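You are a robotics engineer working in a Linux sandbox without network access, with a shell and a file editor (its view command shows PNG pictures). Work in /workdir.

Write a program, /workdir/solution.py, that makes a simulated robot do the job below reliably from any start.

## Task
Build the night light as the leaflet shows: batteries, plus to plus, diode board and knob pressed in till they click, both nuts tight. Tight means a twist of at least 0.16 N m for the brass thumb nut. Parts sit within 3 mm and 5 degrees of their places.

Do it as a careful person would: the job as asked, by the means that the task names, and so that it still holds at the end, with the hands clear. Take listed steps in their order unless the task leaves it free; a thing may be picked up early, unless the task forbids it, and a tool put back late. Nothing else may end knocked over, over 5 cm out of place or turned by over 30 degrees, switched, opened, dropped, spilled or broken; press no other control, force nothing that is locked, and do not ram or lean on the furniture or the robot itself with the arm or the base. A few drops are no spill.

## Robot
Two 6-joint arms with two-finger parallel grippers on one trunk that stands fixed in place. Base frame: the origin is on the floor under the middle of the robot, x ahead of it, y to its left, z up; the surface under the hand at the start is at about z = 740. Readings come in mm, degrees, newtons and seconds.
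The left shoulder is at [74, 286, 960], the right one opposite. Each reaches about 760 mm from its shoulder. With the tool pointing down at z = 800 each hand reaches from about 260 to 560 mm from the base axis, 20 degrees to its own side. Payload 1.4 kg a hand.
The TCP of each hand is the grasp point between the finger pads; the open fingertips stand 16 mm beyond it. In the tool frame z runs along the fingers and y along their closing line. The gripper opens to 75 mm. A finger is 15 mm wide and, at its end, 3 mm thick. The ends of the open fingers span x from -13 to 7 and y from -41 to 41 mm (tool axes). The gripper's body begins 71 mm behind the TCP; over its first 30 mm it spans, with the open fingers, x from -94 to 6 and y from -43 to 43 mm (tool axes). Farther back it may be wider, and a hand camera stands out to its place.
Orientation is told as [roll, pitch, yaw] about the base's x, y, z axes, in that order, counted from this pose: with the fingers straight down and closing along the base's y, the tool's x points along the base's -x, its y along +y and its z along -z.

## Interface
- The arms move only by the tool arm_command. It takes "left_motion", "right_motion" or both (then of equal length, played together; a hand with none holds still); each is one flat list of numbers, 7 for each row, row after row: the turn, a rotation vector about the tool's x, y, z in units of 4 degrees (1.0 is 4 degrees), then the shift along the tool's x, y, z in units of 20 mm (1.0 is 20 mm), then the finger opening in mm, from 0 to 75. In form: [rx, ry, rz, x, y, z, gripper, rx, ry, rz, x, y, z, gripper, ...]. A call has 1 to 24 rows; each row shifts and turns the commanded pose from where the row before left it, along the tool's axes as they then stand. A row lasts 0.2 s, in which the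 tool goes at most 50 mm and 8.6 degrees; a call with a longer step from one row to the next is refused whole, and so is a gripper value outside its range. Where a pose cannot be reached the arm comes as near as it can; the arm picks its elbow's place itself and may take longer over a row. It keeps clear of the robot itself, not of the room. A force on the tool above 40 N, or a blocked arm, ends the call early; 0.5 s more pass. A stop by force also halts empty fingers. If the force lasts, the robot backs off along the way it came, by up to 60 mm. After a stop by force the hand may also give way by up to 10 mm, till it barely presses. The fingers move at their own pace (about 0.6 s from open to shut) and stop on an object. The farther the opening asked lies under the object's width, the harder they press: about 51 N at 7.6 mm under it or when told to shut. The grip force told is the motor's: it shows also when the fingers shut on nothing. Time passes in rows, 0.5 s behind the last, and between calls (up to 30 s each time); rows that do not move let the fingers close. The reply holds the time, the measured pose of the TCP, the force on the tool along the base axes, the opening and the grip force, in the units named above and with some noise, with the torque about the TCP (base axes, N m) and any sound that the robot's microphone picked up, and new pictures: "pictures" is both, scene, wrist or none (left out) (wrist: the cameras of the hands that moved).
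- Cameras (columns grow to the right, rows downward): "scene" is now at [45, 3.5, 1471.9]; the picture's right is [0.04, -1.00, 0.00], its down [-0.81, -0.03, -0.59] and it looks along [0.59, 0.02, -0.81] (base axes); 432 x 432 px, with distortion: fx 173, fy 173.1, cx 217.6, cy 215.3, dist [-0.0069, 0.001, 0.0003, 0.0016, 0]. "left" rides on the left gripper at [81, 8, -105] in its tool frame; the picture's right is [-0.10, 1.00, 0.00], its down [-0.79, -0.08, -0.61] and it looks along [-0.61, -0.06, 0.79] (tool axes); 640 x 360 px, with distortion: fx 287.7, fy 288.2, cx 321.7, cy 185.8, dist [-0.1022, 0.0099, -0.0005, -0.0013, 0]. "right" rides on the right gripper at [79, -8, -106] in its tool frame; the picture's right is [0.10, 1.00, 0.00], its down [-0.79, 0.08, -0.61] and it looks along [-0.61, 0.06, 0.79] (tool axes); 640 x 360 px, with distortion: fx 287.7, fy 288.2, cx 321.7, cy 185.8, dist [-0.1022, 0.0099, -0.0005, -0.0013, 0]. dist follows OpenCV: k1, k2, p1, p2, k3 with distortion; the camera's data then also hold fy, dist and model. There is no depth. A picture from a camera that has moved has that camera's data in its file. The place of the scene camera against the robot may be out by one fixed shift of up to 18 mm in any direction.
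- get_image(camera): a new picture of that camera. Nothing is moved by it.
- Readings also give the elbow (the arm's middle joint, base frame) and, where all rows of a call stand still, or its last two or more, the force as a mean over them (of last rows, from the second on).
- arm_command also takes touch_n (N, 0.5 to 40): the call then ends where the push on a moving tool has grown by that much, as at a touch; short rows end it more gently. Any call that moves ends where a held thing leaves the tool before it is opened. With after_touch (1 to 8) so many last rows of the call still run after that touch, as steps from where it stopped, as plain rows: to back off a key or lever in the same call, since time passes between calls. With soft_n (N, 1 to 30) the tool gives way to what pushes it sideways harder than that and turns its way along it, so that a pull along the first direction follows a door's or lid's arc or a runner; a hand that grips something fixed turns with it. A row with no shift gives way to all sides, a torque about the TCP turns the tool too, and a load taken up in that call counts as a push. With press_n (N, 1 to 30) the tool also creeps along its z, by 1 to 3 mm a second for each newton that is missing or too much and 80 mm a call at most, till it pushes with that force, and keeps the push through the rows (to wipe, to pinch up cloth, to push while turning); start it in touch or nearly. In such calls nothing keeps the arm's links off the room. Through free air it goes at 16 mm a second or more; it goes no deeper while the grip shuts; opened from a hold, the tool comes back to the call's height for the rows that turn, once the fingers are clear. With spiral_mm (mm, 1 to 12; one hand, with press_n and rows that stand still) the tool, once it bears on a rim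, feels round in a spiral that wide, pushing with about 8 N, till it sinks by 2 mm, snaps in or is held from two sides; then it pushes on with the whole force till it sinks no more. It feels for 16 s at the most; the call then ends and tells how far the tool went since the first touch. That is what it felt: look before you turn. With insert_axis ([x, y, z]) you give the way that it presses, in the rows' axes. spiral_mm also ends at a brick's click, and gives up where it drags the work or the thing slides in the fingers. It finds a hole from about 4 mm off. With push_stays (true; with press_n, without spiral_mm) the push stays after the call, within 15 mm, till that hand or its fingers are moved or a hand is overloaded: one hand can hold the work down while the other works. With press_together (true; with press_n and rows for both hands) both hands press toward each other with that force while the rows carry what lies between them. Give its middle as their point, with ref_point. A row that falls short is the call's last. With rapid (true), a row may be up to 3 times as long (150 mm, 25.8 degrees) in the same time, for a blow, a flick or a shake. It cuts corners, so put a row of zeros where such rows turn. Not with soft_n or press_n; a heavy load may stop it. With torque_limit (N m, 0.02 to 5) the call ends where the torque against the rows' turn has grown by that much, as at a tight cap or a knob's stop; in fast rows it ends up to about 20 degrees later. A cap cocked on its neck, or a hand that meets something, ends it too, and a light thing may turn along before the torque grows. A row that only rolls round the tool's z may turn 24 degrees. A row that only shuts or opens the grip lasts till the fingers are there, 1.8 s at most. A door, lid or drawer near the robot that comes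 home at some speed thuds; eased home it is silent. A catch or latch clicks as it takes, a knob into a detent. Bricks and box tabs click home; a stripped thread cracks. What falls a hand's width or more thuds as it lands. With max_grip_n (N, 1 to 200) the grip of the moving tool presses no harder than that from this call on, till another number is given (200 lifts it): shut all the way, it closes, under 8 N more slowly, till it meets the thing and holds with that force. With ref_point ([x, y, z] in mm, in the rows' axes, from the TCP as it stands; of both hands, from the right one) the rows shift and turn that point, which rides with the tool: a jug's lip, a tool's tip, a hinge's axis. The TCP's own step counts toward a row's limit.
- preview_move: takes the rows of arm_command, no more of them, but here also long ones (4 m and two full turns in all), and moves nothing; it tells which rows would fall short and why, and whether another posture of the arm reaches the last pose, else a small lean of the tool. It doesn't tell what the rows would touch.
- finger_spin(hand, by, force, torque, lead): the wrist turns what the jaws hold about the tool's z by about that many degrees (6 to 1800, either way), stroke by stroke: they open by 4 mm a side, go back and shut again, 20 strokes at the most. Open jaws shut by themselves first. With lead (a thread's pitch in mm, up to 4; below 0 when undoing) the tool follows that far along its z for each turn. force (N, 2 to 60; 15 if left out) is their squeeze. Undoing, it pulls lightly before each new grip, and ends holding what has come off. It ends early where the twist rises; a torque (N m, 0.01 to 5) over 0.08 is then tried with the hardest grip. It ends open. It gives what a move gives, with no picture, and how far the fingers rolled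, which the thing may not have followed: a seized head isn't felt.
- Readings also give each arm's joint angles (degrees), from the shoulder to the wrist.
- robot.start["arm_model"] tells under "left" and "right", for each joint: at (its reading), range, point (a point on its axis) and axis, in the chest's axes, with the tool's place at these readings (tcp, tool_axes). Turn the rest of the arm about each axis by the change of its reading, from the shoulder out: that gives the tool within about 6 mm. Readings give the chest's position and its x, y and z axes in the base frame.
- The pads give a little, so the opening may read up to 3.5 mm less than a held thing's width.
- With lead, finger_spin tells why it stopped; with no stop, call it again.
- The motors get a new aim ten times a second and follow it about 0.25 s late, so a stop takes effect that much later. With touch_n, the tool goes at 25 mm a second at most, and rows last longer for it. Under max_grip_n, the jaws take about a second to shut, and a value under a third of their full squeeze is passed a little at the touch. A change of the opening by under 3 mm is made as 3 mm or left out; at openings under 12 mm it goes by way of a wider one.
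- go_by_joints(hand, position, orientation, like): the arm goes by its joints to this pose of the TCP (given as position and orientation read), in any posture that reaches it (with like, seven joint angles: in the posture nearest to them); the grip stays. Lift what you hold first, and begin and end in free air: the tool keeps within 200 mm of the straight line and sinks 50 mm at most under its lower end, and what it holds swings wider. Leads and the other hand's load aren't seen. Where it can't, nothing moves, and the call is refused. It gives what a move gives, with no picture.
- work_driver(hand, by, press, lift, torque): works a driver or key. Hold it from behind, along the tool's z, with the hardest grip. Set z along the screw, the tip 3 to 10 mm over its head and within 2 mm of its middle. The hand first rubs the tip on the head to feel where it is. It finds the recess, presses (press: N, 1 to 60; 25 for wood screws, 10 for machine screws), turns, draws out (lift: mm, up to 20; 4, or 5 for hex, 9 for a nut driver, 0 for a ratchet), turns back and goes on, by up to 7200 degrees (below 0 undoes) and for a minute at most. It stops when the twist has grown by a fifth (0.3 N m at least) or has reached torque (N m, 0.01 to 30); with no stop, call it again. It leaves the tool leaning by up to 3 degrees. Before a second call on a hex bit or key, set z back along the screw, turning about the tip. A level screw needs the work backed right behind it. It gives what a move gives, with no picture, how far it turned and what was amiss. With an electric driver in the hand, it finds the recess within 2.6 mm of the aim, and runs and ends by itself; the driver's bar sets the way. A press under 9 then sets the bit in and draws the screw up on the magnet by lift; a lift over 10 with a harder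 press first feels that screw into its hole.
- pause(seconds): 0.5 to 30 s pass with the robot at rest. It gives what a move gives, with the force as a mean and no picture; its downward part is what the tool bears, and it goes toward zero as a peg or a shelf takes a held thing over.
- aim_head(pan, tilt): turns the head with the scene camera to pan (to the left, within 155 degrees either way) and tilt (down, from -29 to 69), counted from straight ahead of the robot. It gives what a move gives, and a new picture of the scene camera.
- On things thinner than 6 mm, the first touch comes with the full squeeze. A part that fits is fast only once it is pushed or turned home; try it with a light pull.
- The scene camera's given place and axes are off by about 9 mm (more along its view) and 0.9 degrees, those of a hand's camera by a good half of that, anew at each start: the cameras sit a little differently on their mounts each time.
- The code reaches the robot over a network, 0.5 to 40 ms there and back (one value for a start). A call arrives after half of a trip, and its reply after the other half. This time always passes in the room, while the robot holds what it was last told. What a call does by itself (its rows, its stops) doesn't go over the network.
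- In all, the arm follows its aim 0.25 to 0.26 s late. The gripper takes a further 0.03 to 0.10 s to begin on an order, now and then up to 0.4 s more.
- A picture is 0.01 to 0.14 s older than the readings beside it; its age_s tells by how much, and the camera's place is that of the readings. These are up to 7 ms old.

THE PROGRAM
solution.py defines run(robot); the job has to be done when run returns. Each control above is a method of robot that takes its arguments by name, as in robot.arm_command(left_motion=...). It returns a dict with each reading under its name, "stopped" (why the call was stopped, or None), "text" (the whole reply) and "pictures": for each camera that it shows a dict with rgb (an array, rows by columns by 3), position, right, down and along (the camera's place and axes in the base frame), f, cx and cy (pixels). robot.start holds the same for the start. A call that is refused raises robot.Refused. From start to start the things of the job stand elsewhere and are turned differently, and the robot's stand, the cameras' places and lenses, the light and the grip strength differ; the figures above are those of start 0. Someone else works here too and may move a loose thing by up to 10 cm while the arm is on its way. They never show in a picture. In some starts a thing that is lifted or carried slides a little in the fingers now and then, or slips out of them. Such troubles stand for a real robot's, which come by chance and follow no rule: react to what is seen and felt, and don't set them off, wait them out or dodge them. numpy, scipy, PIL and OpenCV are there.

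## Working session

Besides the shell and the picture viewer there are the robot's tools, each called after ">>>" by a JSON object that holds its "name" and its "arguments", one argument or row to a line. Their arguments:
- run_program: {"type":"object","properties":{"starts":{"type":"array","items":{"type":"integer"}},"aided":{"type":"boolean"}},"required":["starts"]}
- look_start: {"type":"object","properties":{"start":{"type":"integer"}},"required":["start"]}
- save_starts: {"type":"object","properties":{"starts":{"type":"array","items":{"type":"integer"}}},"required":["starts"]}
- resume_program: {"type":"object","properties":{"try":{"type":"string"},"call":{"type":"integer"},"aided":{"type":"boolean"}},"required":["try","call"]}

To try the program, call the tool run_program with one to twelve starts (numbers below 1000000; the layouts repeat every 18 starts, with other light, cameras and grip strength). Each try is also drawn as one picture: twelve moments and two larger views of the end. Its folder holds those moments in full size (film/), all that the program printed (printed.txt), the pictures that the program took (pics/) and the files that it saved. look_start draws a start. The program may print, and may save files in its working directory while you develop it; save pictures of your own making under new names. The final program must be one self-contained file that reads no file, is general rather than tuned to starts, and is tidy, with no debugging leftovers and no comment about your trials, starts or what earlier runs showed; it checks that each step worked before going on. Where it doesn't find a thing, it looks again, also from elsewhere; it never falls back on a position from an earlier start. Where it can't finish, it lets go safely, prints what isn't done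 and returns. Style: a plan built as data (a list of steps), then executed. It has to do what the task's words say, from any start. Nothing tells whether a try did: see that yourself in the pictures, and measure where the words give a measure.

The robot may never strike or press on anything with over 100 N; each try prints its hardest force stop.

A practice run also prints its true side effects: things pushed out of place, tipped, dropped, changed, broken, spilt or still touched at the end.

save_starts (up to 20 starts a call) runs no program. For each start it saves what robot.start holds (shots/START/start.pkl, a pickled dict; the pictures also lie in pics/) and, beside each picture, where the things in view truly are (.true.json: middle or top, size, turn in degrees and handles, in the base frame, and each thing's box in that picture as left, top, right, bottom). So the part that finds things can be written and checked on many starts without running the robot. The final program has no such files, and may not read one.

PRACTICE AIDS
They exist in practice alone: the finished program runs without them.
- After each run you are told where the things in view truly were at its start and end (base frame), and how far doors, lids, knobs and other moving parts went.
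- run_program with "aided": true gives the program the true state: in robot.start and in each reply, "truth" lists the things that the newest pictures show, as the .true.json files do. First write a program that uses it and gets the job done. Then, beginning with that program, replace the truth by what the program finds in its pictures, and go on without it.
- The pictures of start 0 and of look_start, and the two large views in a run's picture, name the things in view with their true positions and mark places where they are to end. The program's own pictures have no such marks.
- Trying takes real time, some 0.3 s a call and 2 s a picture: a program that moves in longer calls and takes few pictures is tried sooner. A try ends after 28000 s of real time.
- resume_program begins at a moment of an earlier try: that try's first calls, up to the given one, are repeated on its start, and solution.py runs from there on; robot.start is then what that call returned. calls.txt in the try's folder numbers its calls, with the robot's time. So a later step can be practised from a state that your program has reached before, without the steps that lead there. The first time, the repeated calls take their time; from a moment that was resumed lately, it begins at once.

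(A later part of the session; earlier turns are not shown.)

```bash
cd /workdir; cat src/m8_job.py
```

```text
# --------------------------------------------------------------- the bench

ON_TABLE = np.array([1, 1, 0.03, 0.01, 0.01, 0.5])
# Where the left hand looks over the table from: x, y, yaw and opening. The right one mirrors it.
OUTLOOKS = [(230, 430, 25, 75), (400, 480, 90, 32), (400, 400, 10, 8), (460, 300, 90, 8),
            (460, 300, -90, 8), (380, 110, -90, 8), (380, 120, -15, 8), (230, 130, -20, 8)]


class Bench:
    """The robot, what it believes about the things on the table, and its basic skills."""

    def __init__(self, robot):
        self.robot, self.belief = robot, Belief()
        self.arms = [Arm(robot, self.belief, side) for side in ("left", "right")]
        kinds = (BASE, *BOARDS, TOP, WALNUT_FRAME, WHITE_FRAME, *PANES, DIODE, BATTERY, BATTERY, NUT, NUT, KNOB)
        self.things = [Thing(self.belief, kind) for kind in kinds]
        self.base, self.board = self.all_of(BASE, PANE_BOARD)
        self.wall, self.table = Thing(self.belief, wall_kind(0, np.zeros((0, 2)))), None
        self.obstacles = [*self.things, self.wall]
        self.fitted, self.homes, self.tried = set(), {}, {thing: [] for thing in self.things}
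        self.drawn, self.watcher = np.zeros(3), None

    def all_of(self, *kinds):
        return [thing for thing in self.things if thing.kind in kinds]

    def others(self, part):
        return [thing for thing in self.obstacles if thing is not part]

    def partner(self, arm):
        return self.arms[arm is self.arms[0]]

    def loose(self):
        """The things that still lie about."""
        return [thing for thing in self.things if thing.holder in (None, self.board)]

    # ---- looking

    def view(self, arm):
        if not arm.reply.get("pictures", {}).get(arm.side):
            arm.reply["pictures"] = self.robot.get_image(camera=arm.side)["pictures"]
        return View(arm, arm.reply["pictures"][arm.side], self.things + [Hand(self.partner(arm))] * (arm is self.watcher))

    def side_view(self):
        """A new picture from the hand that watches the other one, if it does."""
        if self.watcher:
            self.watcher.reply = dict(self.partner(self.watcher).reply, pictures={})
            self.watcher.take_reading(self.watcher.reply)
            return self.view(self.watcher)
        return None

    def search(self, wanted, outlooks):
        """Looks for things from some outlooks, each a free arm with a tool pose and an opening."""
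        search = Search(self.belief, self.things)
        for arm, T, opening in outlooks:
            if not arm.load and arm.room(T) > 0:
                self.travel(arm, T, grip=opening, picture=True)
                view = self.view(arm)
                if opening > 28:
                    view.track(Hand(arm))
                    view.draw_mask()
                search.add(view)
        search.find_all(wanted, self.arms)

    def overviews(self, aside):
        """Outlooks over the whole table, or others near them."""
        return [(arm, at(x - 20 * aside, arm.sign * (y - 35 * aside), 950 - 10 * aside, arm.sign * (yaw + 20 * aside)) @ DOWN, opening)
                for arm in self.arms for x, y, yaw, opening in OUTLOOKS]

    def close_views(self, thing):
        """Outlooks on the place where a thing was last."""
        target, outlooks = np.r_[thing.position[:2], TABLE_Z], []
        for arm in sorted(self.arms, key=lambda arm: np.linalg.norm(target - shoulder(arm.sign))):
            poses = [] if arm.load or len(outlooks) > 2 else [self.gaze(arm, target, 290, turn) for turn in (-75, -25, 25, 75)]
            outlooks += [(arm, T, 8) for T in poses if T is not None]
        return outlooks

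    def locate(self, wanted):
        """Looks for those of the things that are not known: first where they were, then everywhere."""
        for aside in (None, 0, 1):
            missing = [thing for thing in wanted if not thing.known]
            if missing and aside is not None:
                self.search(missing, self.overviews(aside))
            elif len(missing) == 1 and missing[0].position.any():
                self.search(missing, self.close_views(missing[0]))

    def measure_table(self):
        """The table is taken to end where the things on it end; the leaflet stands behind them."""
        corners = np.concatenate([moved(thing.pose, thing.kind.corners) for thing in self.loose() if thing.known])[:, :2]
        self.table = self.table or (np.maximum(corners.min(0), (STAND_FRONT + 10, -np.inf)), corners.max(0))
        self.wall.kind = wall_kind(self.table[1][0], corners)
        self.wall.put(at(z=TABLE_Z), np.zeros(6))

    def look_at_part(self, arm, part):
        """Updates a part that is about to be taken. The pane board guides the hand to its panes and to what they hide."""
        view, before = self.view(arm), part.position
        panes = [pane for pane in self.all_of(*PANES) if pane.holder is self.board]
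        screened = part.kind.spins is not None and any(
            hidden(before[None] + 7 * UP, arm.camera[:3, 3], pane.pose, pane.kind.solids, 10).any() for pane in panes)
        if screened or part in panes:
            if view.track(self.board, ON_TABLE * 6) is False:
                raise Trouble("the pane board is not where it was", self.board)
            seen = view.track(part, None if screened else (0.2, 4, 0.2, 2, 0.1, 0.5), part.pose, 0.45, not screened)
        else:
            seen = view.track(part, (8, 8, 2, 3, 3, 5))
        if not seen and not screened:
            raise Trouble(f"the {part.name} is not where it was", part)
        if np.linalg.norm(before - part.position) > 15:
            raise Trouble(f"the {part.name} has been moved")

    def look_at_base(self, arm):
        """Updates the base, the parts on it and the part in the hand."""
        view = self.view(arm)
        if self.base is not arm.load and view.track(self.base, ON_TABLE * 8) is False:
            raise Trouble("the base is not where it was", self.base)
        for diode in self.all_of(DIODE):
            if diode.holder is self.base and diode.known:
                view.track(diode, least=0.7)
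        if arm.load:
            side = self.side_view()
            self.look_at_load(arm, view, side=side if side and side.track(self.base) else None)

    def look_at_load(self, arm, view, first=False, side=None):
        """Updates the part in a hand. Its own camera hardly sees a slip along its line of sight; a view from the side does."""
        part, tip = arm.load, arm.pose @ pose(TIP)
        slip = (3, 0.3, 4, 0, 0, 0) if part.kind.spins == 2 else (5, 0.5, 5, 2, 8, 2)
        note("    before", to_twist(part.local @ arm.grasp.square))  # dbg
        if side and side.track(part, slip, tip, 0.6, scales=(0.4, 1)):
            view.track(part, least=0.4)
            arm.taken = part.local
            note("    after ", to_twist(part.local @ arm.grasp.square))  # dbg
        elif part.kind in PANES:
            # Seen edge on, a pane would not betray a slip, so its pose is worked out afresh each time.
            part.put(arm.pose @ arm.taken, (1.5, 0.25, 0.8, 0.5, 1.5, 0.5), arm, tip)
            view.track(part, least=0.4)
        elif view.track(part, slip, tip, 0.4, not first) is False:
            raise Trouble(f"the {part.name} does not sit in the hand as it should")
        if not arm.holds():
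            raise Trouble(f"the {part.name} has left the hand")

    # ---- moving

    def travel(self, arm, goal, **options):
        """Goes to a tool pose through free air, with the other hand out of the way."""
        if not self.partner(arm).parked:
            self.park(self.partner(arm))
        if arm.room(goal) < 0:
            raise Trouble(f"the {arm.side} arm does not reach that far")
        self.go(arm, goal, **options)

    def go(self, arm, goal, **options):
        arm.parked, self.watcher = False, None
        arm.anchor()
        arm.follow(route(arm, arm.joints_for(goal), [*self.obstacles, Hand(self.partner(arm))]), **options)

    def park(self, arm):
        self.go(arm, at(270, arm.sign * 420, 950, arm.sign * 30) @ DOWN)
        arm.parked = True

    def post_watcher(self, arm):
        """Brings the other hand to where its camera sees the part in this one, and the base, from the side."""
        other, part, hand = self.partner(arm), arm.load, Hand(arm)
        view, spheres, posts = self.view(other), hand_spheres(other.opening), []
        view.things = [*self.things, hand]
        for heading, dip, distance, swing, lean in itertools.product(range(0, 360, 15), (27, 42), (230, 290), (-60, 0, 60), (0, 25)):
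            ray, T = (rz(heading) @ ry(dip))[:3, 0], rz(heading) @ ry(-lean) @ rz(swing) @ DOWN
            T = shifted(T, part.position - ray * distance - (T @ other.eye)[:3, 3])
            if other.room(T) < 6 or clearance(T, spheres, [*self.obstacles, hand])[0] < 25:
                continue
            joints, beside = other.joints_for(T), np.linalg.norm((moved(T, spheres[:, :3]) - arm.pose[:3, 3])[:, :2], axis=1)
            if (beside - spheres[:, 3]).min() > 130 and np.linalg.norm(other.links(joints)[:, None] - arm.links(arm.joints), axis=2).min() > 140:
                with self.belief.supposing():
                    other.motors = other.motors_for(joints)
                    posts.append((view.prominence(part) * view.prominence(self.base) ** 0.3 * (0.15 + abs(ray @ arm.pose[:3, 1])), T))
        note(f"    posts {len(posts)}", posts and (max(posts, key=lambda post: post[0])[0], to_twist(max(posts, key=lambda post: post[0])[1] @ DOWN)))  # dbg
        if posts and not other.load:
            self.go(other, max(posts, key=lambda post: post[0])[1])
            self.watcher = other

    def gaze(self, arm, target, distance, turn=0):
        """A tool pose from which the camera sees a point from about so far, or None."""
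        outward = target - shoulder(arm.sign)
        heading = np.arctan2(outward[1], outward[0]) / RAD
        for lean, swing in itertools.product((0, 12, 24, 36), (0, 25, -25)):
            T = rz(heading) @ ry(-lean) @ rz(turn + swing) @ DOWN
            T = shifted(T, target - moved(T @ arm.eye, unit((0, -0.3, 1)) * distance))
            if arm.room(T) > 5 and clearance(T, hand_spheres(75), self.obstacles)[0] > 20:
                return T
        return None

    def spots(self, part):
        """Poses in which a part could be laid down with room around it."""
        kind, others = part.kind, [thing for thing in self.others(part) if thing.holder is not part]
        low, high = self.table[0] + (0 if part is self.base else 12), self.table[1]
        spots = np.array([at(x, y, TABLE_Z - kind.low[2], yaw) for x in np.arange(low[0] + kind.high[1] + 1, 540, 25)
                          for y in range(-450, 451, 25) for yaw in range(0, 360, 60 if kind.spins == 2 else 30)])
        corners = kind.corners @ spots[:, :2, :3].transpose(0, 2, 1) + spots[:, None, :2, 3]
        spots = spots[((corners > low) & (corners < high)).all((1, 2))]
        spheres = load_spheres(kind.solids[:1] if part is self.base else kind.solids, np.eye(4), 25)
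        gaps = clearance(spots, spheres, others, table=False)
        spots = spots[gaps >= np.clip(np.sort(gaps)[-40], 9, 18)]
        if part.kind in LAYERS:
            board = self.all_of(FRAME_BOARD)[0]
            rails = np.array([board.pose @ at(0, y, RAIL_TOP, yaw) for y in range(-90, 91, 10) for yaw in (0, 180)])
            spots = np.r_[spots, rails[clearance(rails, spheres, [t for t in others if t is not board], table=False) > 14]]
        return spots

    # ---- taking and leaving

    def steer(self, arm, points, targets, joints, tolerance, tries=8):
        """Nudges the wrist till points of the tool lie over their targets, both given as functions. Counts the nudges."""
        for count in range(tries + 1):
            change, miss = arm.correction(points(), targets(), joints)
            if miss < tolerance or count == tries:
                note(f"    steer {count} miss {miss:.2f} {change}")  # dbg
                return count
            arm.nudge(change * (0, 0, 0, 1, 1, 1))

    def grip(self, part, move, force):
        """Goes to a part and shuts the fingers on it."""
        arm, grasp = move.arm, move.grasp

        def above(distance):
            return part.pose @ approach([grasp], distance)[0]
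        opening = min(grasp.width + 2 * move.gap, 75)
        self.tried[part].append(move)
        self.homes.setdefault(part, part.pose)
        self.travel(arm, above(45 if arm.room(above(45)) > 3 else 28), grip=max(opening, 45), picture=True)
        for distance in (18, 0):
            arm.way_out = part.pose[:3, :3] @ grasp.away
            self.look_at_part(arm, part)
            if distance == 0:
                tip = moved(grasp.tool, [TIP])
                self.steer(arm, lambda: moved(arm.pose, [TIP]), lambda: moved(part.pose, tip + grasp.away * distance_to(arm, part, grasp)),
                           (3, 4), 0.35 * move.gap, 3)
            arm.glide(above(distance), step=6, grip=opening, picture=distance > 0)
        for _ in range(2):
            if abs(distance_to(arm, part, grasp)) > 1.2:
                arm.glide(above(0))
        note("    grasp err", to_twist(inverse(above(0)) @ arm.pose))  # dbg
        arm.shut(force)
        arm.grasp = grasp
        if not arm.holds():
            raise Trouble(f"the fingers have not closed on the {part.name}", part)

    def take(self, part, move):
        """Grips a part and lifts it."""
        arm = move.arm
        self.grip(part, move, 200)
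        slotted, low = part.holder is self.board, arm.pose
        self.attach(arm, part, move.grasp)
        arm.glide(shifted(low, arm.way_out * 26), step=4 if slotted else 7, picture=True)
        arm.way_out = UP
        if slotted and self.view(arm).track(self.board, ON_TABLE * 3) is False:
            arm.glide(low, step=4)
            self.let_go(arm, part.pose, ON_TABLE, self.board)
            raise Trouble(f"the board has come up with the {part.name}", self.board)
        self.look_at_load(arm, self.view(arm), first=True)
        note("    in hand", to_twist(part.local @ move.grasp.square), arm.opening, arm.reply[arm.side + "_ft_force"])  # dbg

    def draw_board(self, pane, move):
        """Draws the board nearer by a pane. Lifted by a leaning hand, the pane would jam in its slot."""
        arm = move.arm
        self.grip(pane, move, 20)
        start, wanted = arm.pose, DRAW - self.drawn
        arm.glide(shifted(start, wanted), step=4, learn=False)
        lag = wanted - (arm.pose - start)[:3, 3]
        arm.glide(shifted(start, wanted + lag * (0.8, 0, 0)), step=4, learn=False)
        drawn = (arm.pose - start)[:3, 3] * (1, 0, 0)
        self.drawn += drawn
        self.board.put(shifted(self.board.pose, drawn), ON_TABLE * 3)
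        arm.play([arm.resting()] * 2)
        arm.set_grip(24)
        arm.back_out()
        self.board.forget()
        self.locate([self.board])

    def attach(self, arm, part, grasp):
        """The pads centre the part and square it up; along the pads it stays as it lay."""
        tip = pose(TIP)
        slip = to_twist(inverse(arm.pose @ tip) @ part.pose @ grasp.tool @ tip)
        round_one = part.kind.spins == 2
        held = arm.pose @ tip @ from_twist(slip * (1, 0, 1, 0.3, 1, 0)) @ inverse(grasp.square @ tip)
        sigma = (0.8, 0.35, 0.6) + ((0.5, 0.5, 0.1) if round_one else (1.2 + abs(grasp.lean) / 3, 1.2, 0.7))
        part.put(held, sigma, arm, arm.pose @ tip)
        arm.load, arm.taken = part, part.local

    def tool_for(self, arm, goal, height=0.0):
        return shifted(goal, UP * height) @ inverse(arm.load.local)

    def let_go(self, arm, place, sigma, holder=None, gap=4.0):
        """Opens the fingers and draws back from a part that now stands at the given place."""
        part, grasp = arm.load, arm.grasp
        arm.play([arm.resting()] * 2)
        arm.set_grip(grasp.width + 2 * gap)
        arm.load = None
        part.put(place, sigma, holder)
        away = place[:3, :3] @ grasp.away
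        arm.glide(shifted(arm.pose, away * 26), step=7, picture=True)

    def lay_down(self, arm, goal):
        """Sets the held part down on the table."""
        part = arm.load
        self.travel(arm, self.tool_for(arm, goal, 22), picture=True)
        self.look_at_load(arm, self.view(arm))
        arm.glide(self.tool_for(arm, goal, 6), step=6)
        arm.glide(self.tool_for(arm, goal, -4), step=4, learn=False)
        place = at(*part.position[:2], goal[2, 3], yaw_of(part.pose))
        self.let_go(arm, place, ON_TABLE * 2 + (0, 0, 0.3, 0, 0, 0), gap=6)
        if not self.view(arm).track(part, ON_TABLE * 8):
            raise Trouble(f"the {part.name} does not lie where it was put", part)

    def put_aside(self, arm):
        """Lays the held part down nearby; a pane goes back into its holder."""
        part, grasp = arm.load, arm.grasp
        if part.kind in PANES:
            return self.lay_down(arm, self.homes[part])
        spots = self.spots(part)
        costs = reach_costs(arm, spots, [grasp], True)[:, 0] + np.linalg.norm(spots[:, :3, 3] - part.position, axis=1) / 100
        for n in costs.argsort():
            if np.isfinite(costs[n]) and crowding(spots[n], [grasp], True, 5, self.others(part))[0] < 1:
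                return self.lay_down(arm, spots[n])
        raise Trouble(f"there is no room for the {part.name}")

    def free(self, arm):
        """After a mishap, gets a hand clear of what it touches and checks that it still has its load."""
        if arm.load and not arm.holds():
            arm.load.forget()
            arm.load = None
        if not arm.load and not arm.grip:
            arm.set_grip(arm.opening + 8)
        if not arm.parked:
            arm.back_out()

    def planner(self, part):
        return Planner(self.arms, part, self.obstacles, self.tried[part])

    def carry(self, part, goals, lift=28):
        """Takes a part in a grip that serves one of the goals, by way of other spots if need be."""
        for _ in range(3):
            move = self.planner(part).plan(goals(), lift, lambda: self.spots(part))
            note(f"  {part.name}: {move.arm.side} cost {move.cost:.1f} final {move.final} gap {move.gap} tool {to_twist(move.grasp.tool @ DOWN)} goal {to_twist(move.goal)}")  # dbg
            if part.kind in PANES and not move.final:
                self.draw_board(part, move)
            else:
                self.take(part, move)
                if move.final:
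                    return move
                self.lay_down(move.arm, move.goal)
            self.tried[part].pop()
        raise Trouble(f"the {part.name} cannot be brought within reach")

    def offset(self, part, place):
        """How far a part is from its place on the base, in the base's axes."""
        local = inverse(self.base.pose) @ part.pose
        return local[:3, 3] - place[:3, 3]


def distance_to(arm, part, grasp):
    """How far the fingertips still are from a grasp, along its way in."""
    return (moved(inverse(part.pose) @ arm.pose, TIP) - moved(grasp.tool, TIP)) @ grasp.away
```

```bash
cd /workdir; cat src/m9_plan.py
```

```text
# ----------------------------------------------------------------- seating

THREAD, TIGHT = 6.5, 0.22
AIMS = np.array([(0, 0), (0, 0), (1, 0), (-1, 0), (0, 1), (0, -1), (2, 0), (-2, 0), (0, 0)])


class Seat:
    """Where a part belongs on the base.

    It may be turned by any of the turns. It meets its guides at the given points of its own, drop
    millimetres above its place. It is on them once it has sunk by the catch, no more than play aside.
    After a miss the aim is shifted by strides along and across the base.
    """

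    def __init__(self, place, turns, drop, guides, catch=3.0, play=4.0, strides=(0.8, 0.7)):
        self.places, self.guides = np.array([place @ rz(turn) for turn in turns]), np.array(guides, float)
        self.drop, self.catch, self.play, self.aims = drop, catch, play, AIMS * strides


class Landing:
    """Brings the part in a hand down to one of the places of its seat."""

    def __init__(self, bench, arm, seat, place):
        self.bench, self.arm, self.part, self.seat, self.place = bench, arm, arm.load, seat, place

    @property
    def goal(self):
        return self.bench.base.pose @ self.place

    @property
    def gap(self):
        """How far the part is above the tops of its guides."""
        return self.bench.offset(self.part, self.place)[2] - self.seat.drop

    @property
    def centred(self):
        return np.linalg.norm(self.bench.offset(self.part, self.place)[:2]) < self.seat.play

    @property
    def lever(self):
        """How far the part sinks for each degree of the shoulder."""
        return RAD * (np.linalg.norm((self.part.position - shoulder(self.arm.sign))[:2]) - 20)

    def guides(self):
        return moved(self.part.pose, self.seat.guides)

    def look(self):
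        """Looks again after the part has borne on the base."""
        self.bench.base.loosen(ON_TABLE * 0.3)
        self.arm.strain(0.15)
        self.bench.look_at_base(self.arm)

    def land(self, finish):
        """Sets the part onto its guides, aiming anew till finish has got it home from there."""
        bench, arm = self.bench, self.arm
        bench.travel(arm, bench.tool_for(arm, self.goal, self.seat.drop + 18), picture=True)
        bench.post_watcher(arm)
        bench.look_at_base(arm)
        arm.heard, failures = "", 0
        for aim in self.seat.aims:
            self.hover(aim)
            self.sink()
            note("    landed", aim, bench.offset(self.part, self.place), self.gap, truth(bench, arm, self.part))  # dbg
            if "snap" in arm.heard or self.gap < -self.seat.catch and self.centred:
                if finish():
                    return
                failures += 1
            arm.glide(shifted(arm.pose, UP * max(9, 8 - self.gap)), step=5, learn=False)
            if failures == 3:
                break
            arm.anchor()
        raise Trouble(f"the {self.part.name} does not find its way into its place")

    def hover(self, aim):
        """Holds the part where the shoulder alone would swing it onto its guides, or by the aim beside them."""
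        bench, arm, joints = self.bench, self.arm, (1, 3, 4, 5)

        def targets():
            return moved(bench.base.pose @ at(*aim, self.seat.drop) @ self.place, self.seat.guides)
        for count in range(4):
            for _ in range(3):
                if 2.5 < self.gap < 8 and arm.correction(self.guides(), targets(), joints)[1] < 3.5:
                    break
                touching = arm.reaching(bench.tool_for(arm, self.goal, self.seat.drop))
                arm.glide(arm.chain(touching - (0, 5 / self.lever, 0, 0, 0, 0))[0], step=5)
            bench.look_at_base(arm)
            if not bench.steer(arm, self.guides, targets, joints, 0.5 if count else 0.3, 5):
                break
        note("    hover", bench.offset(self.part, self.place), self.gap, arm.motors.round(), arm.droop)  # dbg

    def sink(self):
        """Lets the shoulder down till the part bears on something, and works it in if it has not sunk."""
        arm = self.arm
        sink = np.array([0, arm.friction[1] + (self.gap + max(self.seat.catch, 1) + 3) / self.lever, 0, 0, 0, 0])
        arm.play([arm.resting() + sink * share for share in (0.6, 0.75, 0.9, 1, 1)])
        note("    sunk", self.bench.offset(self.part, self.place), self.gap, arm.reply[arm.side + "_ft_force"])  # dbg
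        if self.gap > -self.seat.catch - 0.5:
            self.rub(3, 3.0 if self.part.kind in PANES else 2.4)
            note("    rubbed", self.bench.offset(self.part, self.place), self.gap, arm.reply[arm.side + "_ft_force"])  # dbg
        self.look()

    def rub(self, force, size):
        """Bears down and works the wrist round in a spiral, out to size times its friction."""
        arm, angles = self.arm, np.arange(15) * np.pi / 3
        middle = arm.resting() + arm.bearing(arm.joints, self.guides().mean(0), -UP * force) + arm.friction * (0, 1, 0, 0, 0, 0)
        ways = np.c_[np.zeros((15, 3)), np.cos(angles), np.sin(angles), np.cos(1.5 * angles)]
        arm.play([middle, *(middle + arm.friction * ways * np.linspace(1.3, size, 15)[:, None]), middle, middle])

    def lower(self):
        """Slides the part down its guides. Tells whether it has got to its place."""
        bench, arm = self.bench, self.arm
        for count in range(5):
            height = self.gap + self.seat.drop
            if height < 1.5:
                break
            if count > 2:
                self.rub(6, 2)
            else:
                arm.glide(bench.tool_for(arm, self.goal, max(height - 22, -3)), step=4, learn=False)
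            note("    lowered", bench.offset(self.part, self.place), arm.reply[arm.side + "_ft_force"])  # dbg
        self.look()
        misses = self.guides() - moved(self.goal, self.seat.guides)
        note("    down", misses.ravel())  # dbg
        return (abs(misses) < (4.5, 4.5, 9)).all() and misses[:, 2].mean() < 4.5

    def press(self):
        """Bears down on the part with growing force. Tells whether it has clicked."""
        arm = self.arm
        for force in (4, 8, 12, 17, 22, 27, 31):
            push = arm.bearing(arm.joints, self.goal[:3, 3], -UP * force)
            end = arm.resting() + push + arm.friction * np.clip(push / 1.5, -1, 1) * (0, 1, 0, 0, 0, 0)
            with contextlib.suppress(Trouble):
                arm.play([*np.linspace(arm.command, end, 4)[1:], end])
            note("    press", force, arm.reply[arm.side + "_ft_force"], arm.pose[:3, 3], sounds(arm))  # dbg
            if "snap" in arm.heard or arm.reply["stopped"] or np.linalg.norm(arm.reply[arm.side + "_ft_force"]) > 34:
                break
        arm.play(np.linspace(arm.command, arm.resting(), 3)[1:])
        arm.strain(0.25)
        self.bench.base.loosen(ON_TABLE * 0.7)
        return "snap" in arm.heard

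    def leave(self, gap=4.0):
        """Lets go of the seated part and looks at it."""
        bench, arm, part = self.bench, self.arm, self.part
        bench.fitted.add(part)
        if part.kind in LAYERS:
            bench.base.kind = STAGES[LAYERS.index(part.kind) + 1]
        bench.let_go(arm, self.goal, (0.4, 0.4, 0.4, 0.4, 0.3, 0.3), bench.base, gap)
        part.known = part.kind not in LAYERS
        bench.base.loosen(ON_TABLE * 0.5)
        bench.look_at_base(arm)
        if part.known:
            bench.view(arm).track(part, (4, 2, 6, 5, 8, 3), self.goal)
        note("  left", bench.offset(part, self.place), tilt_of(part.local), truth(bench, arm, part))  # dbg


class Spindle:
    """One hand's strokes about a post. A nut goes down as the yaw falls."""

    def __init__(self, bench, arm, nut, seat):
        self.bench, self.arm, self.nut, self.place = bench, arm, nut, seat.places[0]
        (self.start,), (self.span,) = sweeps(arm, self.axis[None], bench.others(nut))

    @property
    def axis(self):
        return self.bench.base.pose @ self.place

    @property
    def height(self):
        return self.bench.offset(self.nut, self.place)[2]

    @property
    def yaw(self):
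        middle = self.start - self.span / 2
        return middle + wrapped(yaw_of(inverse(self.axis) @ self.arm.pose @ DOWN) - middle)

    def swing(self, goal, height, force, step, **options):
        """Turns the hand about the post, bearing down with a force."""
        arm, yaws = self.arm, np.linspace(self.yaw, goal, int(abs(goal - self.yaw) / step) + 2)[1:]
        tools = nut_tool(self.axis, yaws, height)
        if arm.load:
            tools = tools @ pose(moved(inverse(nut_tool(np.eye(4), 0)), (0, 0, 0)) - self.nut.local[:3, 3])
        path = arm.reaching(tools)
        arm.follow(path, np.array([arm.bearing(q, self.axis[:3, 3], -UP * force) for q in path]), False, rapid=True, **options)

    def takes_thread(self, landing):
        """Gives the held nut a first stroke, a look and a light pull. Tells whether it stays on."""
        arm = self.arm
        self.swing(self.start - self.span, THREAD - 0.5, 2.5, 12, picture=True)
        landing.look()
        centred, before = landing.centred, arm.pose[2, 3]
        note("    turned", self.bench.offset(self.nut, self.place), self.span, truth(self.bench, arm, self.nut))  # dbg
        arm.play([arm.resting() + arm.bearing(arm.joints, self.axis[:3, 3], UP * 3.5) - arm.friction * (0, 1, 0, 0, 0, 0)] * 3)
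        note("    pull", arm.pose[2, 3] - before)  # dbg
        if centred and arm.pose[2, 3] - before < 3:
            return True
        self.swing(self.start, THREAD + 10, 0, 12)
        return False

    def stroke(self, torque):
        """Goes back with open fingers, grips the nut and turns it. Tells whether the torque was reached."""
        arm, height = self.arm, self.height
        arm.play([arm.resting()] * 2, grip=42)
        arm.anchor()
        self.swing(self.start, max(height, 0), 0, 22, picture=True)
        self.bench.base.loosen(ON_TABLE * 0.4)
        self.bench.look_at_base(arm)
        arm.shut(200)
        if abs(arm.opening - 23) > 3:
            raise Trouble("the nut is not on its post", self.nut)
        before = self.yaw
        try:
            self.swing(self.start - self.span, max(height, 0) - 0.3, 1, 16 if height > 1 else 10, torque_limit=torque)
        except Trouble:
            if "torque" not in (arm.reply["stopped"] or ""):
                raise
        self.nut.local = shifted(self.place, UP * (height - (before - self.yaw) / 360))
        note(f"    stroke {before - self.yaw:.0f} h {height:.1f} {bool(arm.reply['stopped'])}", to_twist(inverse(self.axis) @ arm.pose @ DOWN)[:3], arm.reply[arm.side + "_ft_force"], arm.reply[arm.side + "_torque"], arm.opening, arm.reply[arm.side + "_grip_force"], sounds(arm))  # dbg
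        return bool(arm.reply["stopped"])


# ------------------------------------------------------------------- steps

MOVING_COST = 9.0


def fetch(bench, part, seat):
    """Takes a part in a grip that serves its seat. Gives the landing that is to follow."""
    def goals():
        return bench.base.pose @ seat.places
    if part.holder in bench.arms:
        arm = part.holder
        costs = reach_costs(arm, goals(), [arm.grasp], True, seat.drop + 18, True)[:, 0]
        if arm.grasp.exact and np.isfinite(costs.min()):
            return Landing(bench, arm, seat, seat.places[costs.argmin()])
        bench.put_aside(arm)
    move = bench.carry(part, goals, seat.drop + 18)
    return Landing(bench, move.arm, seat, seat.places[abs(goals() - move.goal).sum((1, 2)).argmin()])


def stack(bench, part, seat):
    """Lowers a part over its posts or into its slot."""
    landing = fetch(bench, part, seat)
    landing.land(landing.lower)
    landing.leave()


def click_in(bench, part, seat):
    """Presses a part into its place till it clicks."""
    landing = fetch(bench, part, seat)
    landing.land(landing.press)
    landing.leave(2 if part.kind is BATTERY else 4)


def start_nut(bench, nut, seat):
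    """Sets a nut onto its post and turns it into the thread."""
    landing = fetch(bench, nut, seat)
    spindle = Spindle(bench, landing.arm, nut, seat)
    landing.place = spindle.place @ rz(yaw_of(inverse(spindle.axis) @ nut_tool(spindle.axis, spindle.start) @ nut.local))
    landing.land(lambda: spindle.takes_thread(landing))
    nut.put(shifted(spindle.axis, UP * THREAD), np.full(6, 0.01), bench.base)
    landing.arm.load = None
    return spindle


def return_to_nut(bench, nut, seat):
    """Brings open fingers round a nut that is on its post already."""
    spindle = max((Spindle(bench, arm, nut, seat) for arm in bench.arms), key=lambda spindle: spindle.span)
    arm, height = spindle.arm, max(spindle.height, 0)
    bench.travel(arm, nut_tool(spindle.axis, spindle.start, height + 25), grip=42, picture=True)
    bench.look_at_base(arm)
    arm.glide(nut_tool(spindle.axis, spindle.start, height), step=6)
    return spindle


def screw_on(bench, nut, seat):
    """Turns a nut down its post till two strokes in a row have met the torque."""
    spindle = (return_to_nut if nut.holder is bench.base else start_nut)(bench, nut, seat)
    arm, stops = spindle.arm, 0
    while stops < 2:
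        if spindle.height < -4:
            raise Trouble("the nut does not get tight")
        stops = stops + 1 if spindle.stroke(TIGHT if spindle.height > -1.5 else 0.18) else 0
    arm.set_grip(42)
    if spindle.height > 2:
        raise Trouble("the nut jams on its way")
    nut.local = spindle.place
    bench.fitted.add(nut)
    arm.glide(shifted(arm.pose, UP * 26), step=7, learn=False, picture=True)
    bench.look_at_base(arm)
    note("  left", truth(bench, arm, nut))  # dbg


def choose_station(bench, steps):
    """The pose of the base that serves the steps ahead best, or None if it is as good where it stands."""
    base = bench.base
    stations = np.r_[base.pose[None], bench.spots(base)]
    moving = bench.planner(base).estimate(stations) + MOVING_COST
    moving[0] = 0
    standing = [pane for pane in bench.all_of(*PANES) if pane.known]
    cramped = np.maximum(30 - clearance(stations, np.array([(x, 0, 70, 75) for x in (-POST_X, 0, POST_X)]), standing, False), 0) / 15
    ahead = 0
    for step in reversed(steps):
        part = step.part(bench)
        if part.known and part in bench.loose():
            planner, places = bench.planner(part), step.seat.places[:1 if part.kind is NUT else None:3 if part.kind is KNOB else 1]
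            costs = np.min([planner.estimate(stations @ place, step.seat.drop + 18) for place in places], 0)
            here = ahead + np.minimum(costs, 60) + cramped
            note(f"    station {part.name} now {costs[0]:.1f} best {costs.min():.1f}")  # dbg
            ahead = here if step is steps[0] or step.kind in PANES[1:] else np.minimum(here, here.min() + MOVING_COST + 4)
    best = np.argmin(moving + ahead)
    note(f"  station {len(stations)} {to_twist(stations[best])} {(moving + ahead)[[0, best]]}")  # dbg
    return stations[best] if best else None


def bring_base_within_reach(bench, steps):
    station = choose_station(bench, steps)
    if station is not None:
        move = bench.carry(bench.base, lambda: station[None])
        bench.lay_down(move.arm, station)
        bench.tried[bench.base].pop()


# -------------------------------------------------------------------- plan

class Step(NamedTuple):
    text: str
    action: Callable
    kind: Kind
    number: int
    seat: Seat

    def part(self, bench):
        return bench.all_of(self.kind)[self.number]


def seat_of_battery(y):
    return Seat(at(CLIP_X, y, CLIP_FLOOR + 7), (0,), 10.3, [(-25, 0, -7), (25, 0, -7)], 1)


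def seat_of_layer(count, turns, top=POST_TOP):
    return Seat(at(z=DECK + count * LAYER), turns, top - DECK - count * LAYER, [(-POST_X, 0, 0), (POST_X, 0, 0)], top - POST_TOP + 3)


def seat_of_nut(x):
    return Seat(at(x, 0, DECK + 3 * LAYER), range(0, 360, 30), POST_TOP - DECK - 3 * LAYER, [(0, 0, 0)], -2, 1.8)


def seat_of_pane(y):
    return Seat(at(SLOT_X, y, DECK + 3 * LAYER - 18), (0,), 18, [(-39, 0, 0), (39, 0, 0)], strides=(1.5, 0.6))


PLAN = [
    Step("first battery, plus to plus", click_in, BATTERY, 0, seat_of_battery(CLIP_Y)),
    Step("second battery, plus to plus", click_in, BATTERY, 1, seat_of_battery(-CLIP_Y)),
    Step("diode board", click_in, DIODE, 0, Seat(at(SLOT_X, 0, DECK), (0, 180), 8.5, [(-35, 0, 0), (35, 0, 0)], 2)),
    Step("walnut frame", stack, WALNUT_FRAME, 0, seat_of_layer(0, (0, 180))),
    Step("white frame", stack, WHITE_FRAME, 0, seat_of_layer(1, (0, 180))),
    Step("top plate", stack, TOP, 0, seat_of_layer(2, (0,), SHAFT_TOP)),
    Step("first nut", screw_on, NUT, 0, seat_of_nut(POST_X)),
    Step("second nut", screw_on, NUT, 1, seat_of_nut(-POST_X)),
    Step("knob", click_in, KNOB, 0, Seat(at(SHAFT_X, 0, 45.5), range(0, 360, 30), 9.5, [(0, 0, 0)])),
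    Step("orange pane", stack, ORANGE_PANE, 0, seat_of_pane(-SLOT_PITCH)),
    Step("green pane", stack, GREEN_PANE, 0, seat_of_pane(0)),
    Step("blue pane", stack, BLUE_PANE, 0, seat_of_pane(SLOT_PITCH)),
]
TRIES = 7


def recover(bench, trouble, thorough):
    """Gets the hands clear after a mishap, and finds again what may have moved."""
    for arm in bench.arms:
        bench.free(arm)
    lost = getattr(trouble, "lost", None)
    if lost:
        lost.forget()
    for arm in bench.arms:
        if arm.load and arm.load.kind not in PANES and (lost is not bench.base or thorough):
            bench.locate([bench.base])
            bench.put_aside(arm)
    if thorough:
        for thing in bench.loose():
            thing.forget()
        bench.locate(bench.loose())


def execute(bench, steps):
    """Does the first of the steps, trying anew after mishaps. Tells whether it is done."""
    step, trouble, missing = steps[0], None, False
    part = step.part(bench)
    for count in range(TRIES):
        try:
            note(f"== {step.text} try {count} call {bench.robot.n} t {max(arm.reply['time_s'] for arm in bench.arms):.0f}")  # dbg
            snapshot(bench, len(steps))  # dbg
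            if trouble:
                recover(bench, trouble, thorough=missing or count % 3 == 0)
            if part in bench.fitted:
                return True
            if bench.table is None:
                bench.locate(bench.loose())
            bench.locate([bench.base, bench.board, part])
            missed_before, missing = missing, not (bench.base.known and part.known)
            if missing and missed_before:
                break
            if missing:
                raise Trouble(f"the {part.name if bench.base.known else 'base'} is nowhere to be seen")
            bench.measure_table()
            if step.kind not in PANES[1:] and not any(arm.load for arm in bench.arms):
                bring_base_within_reach(bench, steps)
            step.action(bench, part, step.seat)
            return True
        except (Trouble, bench.robot.Refused) as mishap:
            trouble = mishap
            print(f"{step.text}: {trouble}")
            note(f"TROUBLE call {bench.robot.n}: {trouble}")  # dbg
    return part in bench.fitted


def withdraw(bench):
    """Lays down whatever is still held and takes the hands away."""
    for arm in bench.arms:
        for action in (bench.free, bench.put_aside, bench.park):
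            with contextlib.suppress(Trouble, bench.robot.Refused):
                if arm.load if action == bench.put_aside else not arm.parked:
                    action(arm)


def run(robot):
    bench, steps = Bench(robot), list(PLAN)
    while steps and execute(bench, steps):
        steps.pop(0)
    withdraw(bench)
    print("Not done: " + "; ".join(step.text for step in steps) if steps else "The night light is built.")
```

```bash
cd /workdir; ls tools; for f in rs.py dry.py u1.py sm.sh n.sh build.sh sub.py core.py; do echo "--- $f"; cat tools/$f; done; ls runs | tail -20; grep -l Fingers tools/*.py
```

```text
a.py
a1.py
a2.py
a3.py
a4.py
a5.py
a6.py
a7.py
a8.py
a9.py
all.sh
b0.py
b1.py
b2.py
b3.py
b4.py
b5.py
b6.py
b7.py
b8.py
ba.py
build.sh
c0.py
c1.py
c2.py
c3.py
c4.py
c5.py
c6.py
c7.py
c8.py
core.py
d0.py
d1.py
d2.py
dry.py
e0.py
e1.py
e2.py
e3.py
e4.py
e5.py
e6.py
e7.py
e8.py
e9.py
ed1.py
f0.py
f1.py
f2.py
f3.py
f4.py
f5.py
f6.py
f7.py
f8.py
fr.py
g1.py
g2.py
g3.py
g4.py
g5.py
g6.py
g7.py
g8.py
g9.py
h1.py
h2.py
h3.py
h4.py
h5.py
i1.py
lay.py
lg.py
lib0.py
mk.sh
mksnap.py
mont.py
mv.py
n.sh
ov.py
ovl.py
p1.py
p2.py
pics.py
rs.py
s1.py
sm.sh
sub.py
t1.py
t2.py
t3.py
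t4.py
t5.py
t6.py
t7.py
t8.py
t9.py
t_common.py
u1.py
vis0.py
--- rs.py
from core import *
import core, io, contextlib as _c
Z=open('/workdir/src/z_debug.py').read(); ZS=Z[Z.index('SNAPS = {}'):Z.index('class Recorder')]
def rundir(run): return glob.glob('/workdir/runs/'+run+'*')[0]
def from_snap(run,stop,hook=None,verbose=False):
    """replays the run's own code from the last snapshot before stop; returns globals, bench"""
    d=rundir(run); G={'__name__':'sol','_pickle':pickle}; exec(compile(open(d+'/solution.py').read().split('# ---- development only')[0],'sol','exec'),G); exec(ZS,G)
    for l in open(d+'/solution.py'):
        if l.startswith('PLAN[:]'): exec(l,G)
    G['note']=(lambda *a:print(*a,file=sys.stderr)) if verbose else (lambda *a:None); G['CALLS']=[0]; G['sounds']=lambda a:''; G['snapshot']=lambda *a:None
    G['truth']=lambda b,a,p:(a.reply.get('pictures') or a.play([a.command],picture=True)) and '' if b.robot.log[0][2].get('truth') else ''
    if hook: hook(G)
    start,snaps=pickle.load(open(d+'/snaps.pkl','rb')); notes=open(d+'/notes.txt').read()
    import re; firsts=[int(x) for x in re.findall(r'try 0 call (\d+)',notes)]
    call=max(c for c in snaps if c<stop and c in firsts); R=Replay(d,stop); R.n=call
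    b,left=G['restore'](R,G['unpack'](start),snaps[call])
    try:
        with _c.redirect_stdout(io.StringIO()): G['execute'](b,list(G['PLAN'])[-left:])
    except EndOfLog: pass
    return G,b,R
def current(run,call):
    """bench of the current source at a snapshot"""
    d=rundir(run); G=vars(core); G['_pickle']=pickle; exec(ZS,G); start,snaps=pickle.load(open(d+'/snaps.pkl','rb')); R=Replay(d); R.n=call
    return G['restore'](R,G['unpack'](start),snaps[call])[0],R
def feed(b,R,to):
    """gives the arms the logged readings up to a call"""
    while R.n<to:
        R.n+=1; n,kw,r=R.log[R.n]
        if isinstance(r,str): continue
        side=kw.get('hand') or kw.get('camera') or ('left' if 'left_motion' in kw else 'right'); a=b.arms[side=='right']
        if n=='get_image': a.reply['pictures']=R.get(R.n)['pictures']
        else: a.reply=R.get(R.n); a.take_reading(a.reply)
    return a
--- dry.py
# planner-only dry run: parts are teleported
from e7 import *
import core
def setup(s):
    b,shots,tr=load(s); last={}
    for t in tr:
        x=[x for x in b.all_of(NAMES[t['name']]) if not x.known]
        if not x: continue
        x=x[0]; T=truth_pose(t); tl=t.get('tilt',0) if x.kind is not BATTERY else 0
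        x.put(T,np.ones(6)); last[x]=tl
    boards=b.all_of(*BOARDS)
    for x,tl in last.items():
        if tl>3:
            T=min(rests(x.kind,x.pose,boards),key=lambda r:abs(tilt_of(r[0])-tl))[0]; x.put(T,np.ones(6))
    for x in b.all_of(*PANES): x.put(x.pose,np.ones(6),b.board)
    b.measure_table(); return b
def teleport(b,part,goals,lift):
    out=''
    for _ in range(3):
        m=b.planner(part).plan(goals(),lift,lambda:b.spots(part)); a=m.arm; g=m.grasp
        out+=f' {a.side[0]}{m.cost:.0f}'+('' if m.final else '>')
        if part.kind in PANES: out+=f'(t{tilt_of(g.square@DOWN):.0f} l{g.lean:.0f})'
        if part.kind in PANES and not m.final:
            b.board.put(shifted(b.board.pose,DRAW),np.ones(6)); continue
        T=part.pose@approach([g],45)[0]; T=T if a.room(T)>3 else part.pose@approach([g],28)[0]
        try:
            a.motors=a.joints_for(at(270,a.sign*420,950,a.sign*30)@DOWN); a.opening=a.grip=max(45,g.width+2*m.gap); out+="."; route(a,a.joints_for(T),b.obstacles); out=out[:-1]; T=part.pose@approach([g],26)[0]
            a.motors=a.motors_for(a.joints_for(T)); a.opening=a.grip=g.width; part.put(a.pose@inverse(g.square),np.ones(6),a); a.load=part
            route(a,a.joints_for(shifted(m.goal,UP*lift)@g.square),b.obstacles)
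        except Trouble as e: out+='[ROUTE]'
        a.load=None; part.put(m.goal,np.ones(6))
        if m.final: return out,m
    raise Trouble('too many '+out)
def dry(b):
    line=''; steps=list(PLAN)
    while steps:
        st=steps[0]; part=st.part(b)
        try:
            if st.kind not in PANES[1:]:
                S=choose_station(b,steps)
                if S is not None: line+=f' | BASE({S[0,3]:.0f},{S[1,3]:.0f},{yaw_of(S):.0f})'+teleport(b,b.base,lambda:S[None],28)[0]
            o,m=teleport(b,part,lambda:b.base.pose@st.seat.places,st.seat.drop+18); line+=' | '+part.name[:3]+o
            if part.kind is NUT: line+=f'/{Spindle(b,m.arm,part,st.seat).span:.0f}'
        except Trouble as e: line+=f' | {part.name} FAIL {e}'; part.put(b.base.pose@st.seat.places[0],np.ones(6))
        part.put(part.pose,np.ones(6),b.base)
        if part.kind in LAYERS: b.base.kind=STAGES[LAYERS.index(part.kind)+1]; part.known=False
        steps.pop(0)
    return line
if __name__=='__main__':
  for s in map(int,sys.argv[1:]):
    f=open(f'/workdir/fits/dry{s}.txt','w'); core.note=lambda *a:print(*a,file=f,flush=True)
    t0=time.time(); b=setup(s); print(s,dry(b),'%.0fs'%(time.time()-t0),flush=True)
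--- u1.py
from rs import *
b,R=current('032_start38',185)
for t in b.things: print(t.name,t.known,to_twist(t.pose))
print(b.table)
p=b.all_of(WALNUT_FRAME)[0]; pl=b.planner(p)
for ai,a in enumerate(b.arms):
    r=reach_costs(a,p.pose,pl.grasps,False)[0]; print(a.side,'reachable',np.isfinite(r).sum(),'taking',np.isfinite(pl.taking[ai]).sum())
    for g in np.argsort(pl.taking[ai])[:6]: print('  ',to_twist(pl.grasps[g].tool@DOWN),pl.grasps[g].exact,pl.taking[ai,g],r[g])
s=b.spots(p); print(len(s))
for T in s: print(to_twist(T))
reach=pl.reach(s); first=pl.taking[:,None]+reach; print(first.min((0,2)))
goals=b.base.pose@PLAN[3].seat.places; placing=pl.placing(goals,PLAN[3].seat.drop+18); print(placing.min((1,2)))
print((reach+pl.own+placing.min(1)[:,None]).min((0,2)))
--- sm.sh
#!/bin/bash
# sm.sh run : one line per step
for d in /workdir/runs/$1*; do echo "## $d"; python3 - $d/notes.txt <<'P'
import sys,re
cur=None
def out():
    if cur: print(cur['h'],'|',' '.join(cur['m']),'| lands',cur['l'],'strokes' if cur['s'] else '',cur['s'] or '','F' if cur['f'] else '',cur['f'] or '',cur['t'])
for l in open(sys.argv[1]):
    if l.startswith('=='): out(); m=re.match(r'== (\w+ ?\w*).* try (\d+) call (\d+) t (\d+)',l); cur=dict(h=f'{m[1]}#{m[2]} c{m[3]} t{m[4]}',m=[],l=0,s=0,f=0,t='')
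    elif m:=re.match(r'  ([\w ]+): (left|right) cost ([\d.]+) final (\w)',l): cur['m'].append(('B:' if m[1]=='base' else '')+m[2][0]+str(round(float(m[3])))+('' if m[4]=='T' else '>'))
    elif 'landed' in l: cur['l']+=1
    elif 'stroke' in l: cur['s']+=1
    elif re.match(r'    \[\d+\] .* False',l): cur['f']+=1
    elif l.startswith('TROUBLE') or l.startswith('Traceback') or 'Error' in l: cur['t']+=l.strip()[:110]
    elif l.startswith('cpu'): cur['t']+=' '+l[:8]
out()
P
done
--- n.sh
#!/bin/bash
# n.sh run_start [from-pattern] [lines] : compact notes
f=$(ls -d /workdir/runs/$1*)/notes.txt
grep -v "^      try\|  station [a-z]" $f | sed 's/  */ /g; s/\[ /[/g; s/ \]/]/g' | awk -v p="${2:-.}" '$0~p{on=1} on' | head -${3:-60} | cut -c1-${4:-190}
--- build.sh
#!/bin/bash
# build.sh dev|final
cd /workdir
if [ "$1" = final ]; then cat src/m[1-9]*.py | grep -v '# dbg$' > solution.py; else cat src/m[1-9]*.py src/z_debug.py > solution.py; fi
python3 -m py_compile solution.py && wc -l solution.py
--- sub.py
def sub(fn,*pairs):
    fn='/workdir/src/'+fn; import glob; fn=glob.glob(fn+'*')[0]; s=open(fn).read()
    for a,b in zip(pairs[::2],pairs[1::2]):
        assert s.count(a)==1,(fn,s.count(a),a)
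        s=s.replace(a,b)
    open(fn,'w').write(s)
--- core.py
import glob,pickle,sys,time,json
sys.path.insert(0,'/workdir/tools')
for _f in sorted(glob.glob('/workdir/src/m[0-9]*.py')): exec(compile(open(_f).read(),_f,'exec'))
CALLS=[0]
def note(*a): pass
np.set_printoptions(precision=2,suppress=True,linewidth=200)
def save(fn,rgb): cv2.imwrite(fn,np.ascontiguousarray(rgb[...,::-1]))
def grid(ims,cols):
    h=max(i.shape[0] for i in ims); w=max(i.shape[1] for i in ims); M=np.zeros(((len(ims)+cols-1)//cols*h,cols*w,3),np.uint8)
    for k,i in enumerate(ims): M[(k//cols)*h:(k//cols)*h+i.shape[0],(k%cols)*w:(k%cols)*w+i.shape[1]]=i
    return M
def overlay(v,things,s=2,crop=None,size=None):
    o=cv2.resize(v.rgb,None,fx=s,fy=s,interpolation=cv2.INTER_CUBIC); U=[]
    for t in things:
        rel=inverse(v.source.camera)@t.pose; e=v.visible_edges(t,rel)
        if len(e)==0: continue
        px,n=v.outline(e,rel,0); tg,st=v.snap(px,n,e[:,9:],2); ok=(st>1.5)&(abs(((tg-px)*n).sum(1))<.8); U.append(px)
        for u,k in zip(px,ok): cv2.circle(o,(int((u[0]+.5)*s),int((u[1]+.5)*s)),1 if s>1.6 else 0,(0,255,0) if k else (255,0,0),-1)
    if size and U:
        c=(np.concatenate(U).min(0)+np.concatenate(U).max(0))/2*s; x0=int(np.clip(c[0]-size[0]/2,0,o.shape[1]-size[0])); y0=int(np.clip(c[1]-size[1]/2,0,o.shape[0]-size[1])); o=o[y0:y0+size[1],x0:x0+size[0]]
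    if crop: o=o[int(crop[1]*s):int(crop[3]*s),int(crop[0]*s):int(crop[2]*s)]
    return np.ascontiguousarray(o)
KINDS={'night light base':BASE,'walnut frame':WALNUT_FRAME,'white acrylic frame':WHITE_FRAME,'slotted top plate':TOP,'diode board':DIODE,'dimmer knob':KNOB,'blue battery':BATTERY,'brass thumb nut':NUT,'orange acrylic pane':ORANGE_PANE,'green acrylic pane':GREEN_PANE,'blue acrylic pane':BLUE_PANE}
def truth_pose(t):
    c=t['centre']; n=t['name']
    if n=='night light base': return at(c[0],c[1],743,t['yaw'])
    return at(c[0],c[1],c[2]-(0 if n=='blue battery' else t['size'][2]/2),t['yaw'])
class EndOfLog(BaseException): pass
class Replay:
    class Refused(Exception): pass
    def __init__(s,d,stop=None):
        s.log=pickle.load(open(d+'/log.pkl','rb')); s.n=0; s.stop=stop; s.start=s.get(0)
    def get(s,i):
        r=s.log[i][2]
        if isinstance(r,str): raise s.Refused(r)
        return dict(r,pictures={k:dict(p,rgb=cv2.imdecode(np.frombuffer(p['rgb'],np.uint8),1)) for k,p in r['pictures'].items()})
    def __getattr__(s,name):
        def call(**kw):
            s.n+=1
            if s.n>=len(s.log) or (s.stop and s.n>s.stop): raise EndOfLog()
            if s.log[s.n][0]!=name: print('DIVERGED',s.n,name,s.log[s.n][0]); raise EndOfLog()
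            return s.get(s.n)
        return call
def replay_to(d,stop,hook=None):
    """run the run's own solution.py against its log up to a call; returns its globals and the locals of its frames"""
    d=glob.glob('/workdir/runs/'+d+'*')[0]; G={'__name__':'sol'}; src=open(d+'/solution.py').read().split('# ---- development only')[0]; exec(compile(src,'sol','exec'),G)
    if hook: hook(G)
    R=Replay(d,stop); import io,contextlib; loc={}
    try:
        with contextlib.redirect_stdout(io.StringIO()): G['run'](R)
    except EndOfLog:
        tb=sys.exc_info()[2]
        while tb:
            for k,v in tb.tb_frame.f_locals.items(): loc.setdefault(k,v)
            tb=tb.tb_next
    return G,loc,R
def free_fit(v,thing,sig=(3,3,3,2,2,2)):
    """pose in camera, from this picture alone"""
    B=v.source.belief; P=B.P.copy(); thing.belief.P[thing.slot,thing.slot]+=np.diag(np.array(sig,float)**2); f=v.fit(thing); B.P[:]=P; return f
class Cam:
    def __init__(s,d): s.lens=d['lens']; s.camera=inverse(d['rel'])
def mkview(d):
    v=View(Cam(d),d['im'],[]); v.free=np.unpackbits(d['free']).reshape(360,640); return v
def rect(v,T,z,xr,yr,s):
    X,Y=np.meshgrid(np.arange(xr[0],xr[1],1/s),np.arange(yr[1],yr[0],-1/s)); P=moved(T,np.stack([X,Y,X*0+z],-1)); px=v.pixels(P)
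    o=sample(v.rgb,px,cv2.INTER_CUBIC).astype(np.float32); o[sample(v.free,px)==0]=np.nan; return o
def ticks(o,xr,yr,s,d=10):
    o=np.ascontiguousarray(o)
    for x in range(int(xr[0]),int(xr[1]),d): p=int((x-xr[0])*s); cv2.line(o,(p,0),(p,6),(255,0,0)); cv2.putText(o,str(x),(p-10,16),0,.35,(255,255,0))
    for y in range(int(yr[0]),int(yr[1]),d): p=int((yr[1]-y)*s); cv2.line(o,(0,p),(6,p),(255,0,0)); cv2.putText(o,str(y),(8,p+4),0,.35,(255,255,0))
    return o
028_start14
028_start15
028_start16
028_start17
028_start9
029_start20
029_start22
029_start27
029_start89
030_start24
030_start32
031_start24
032_start107
032_start31
032_start36
032_start38
032_start40
032_start43
032_start45
032_start48
tools/b2.py
tools/b3.py
tools/b4.py
tools/b6.py
tools/b8.py
tools/e7.py
tools/ed1.py
tools/t_common.py
```

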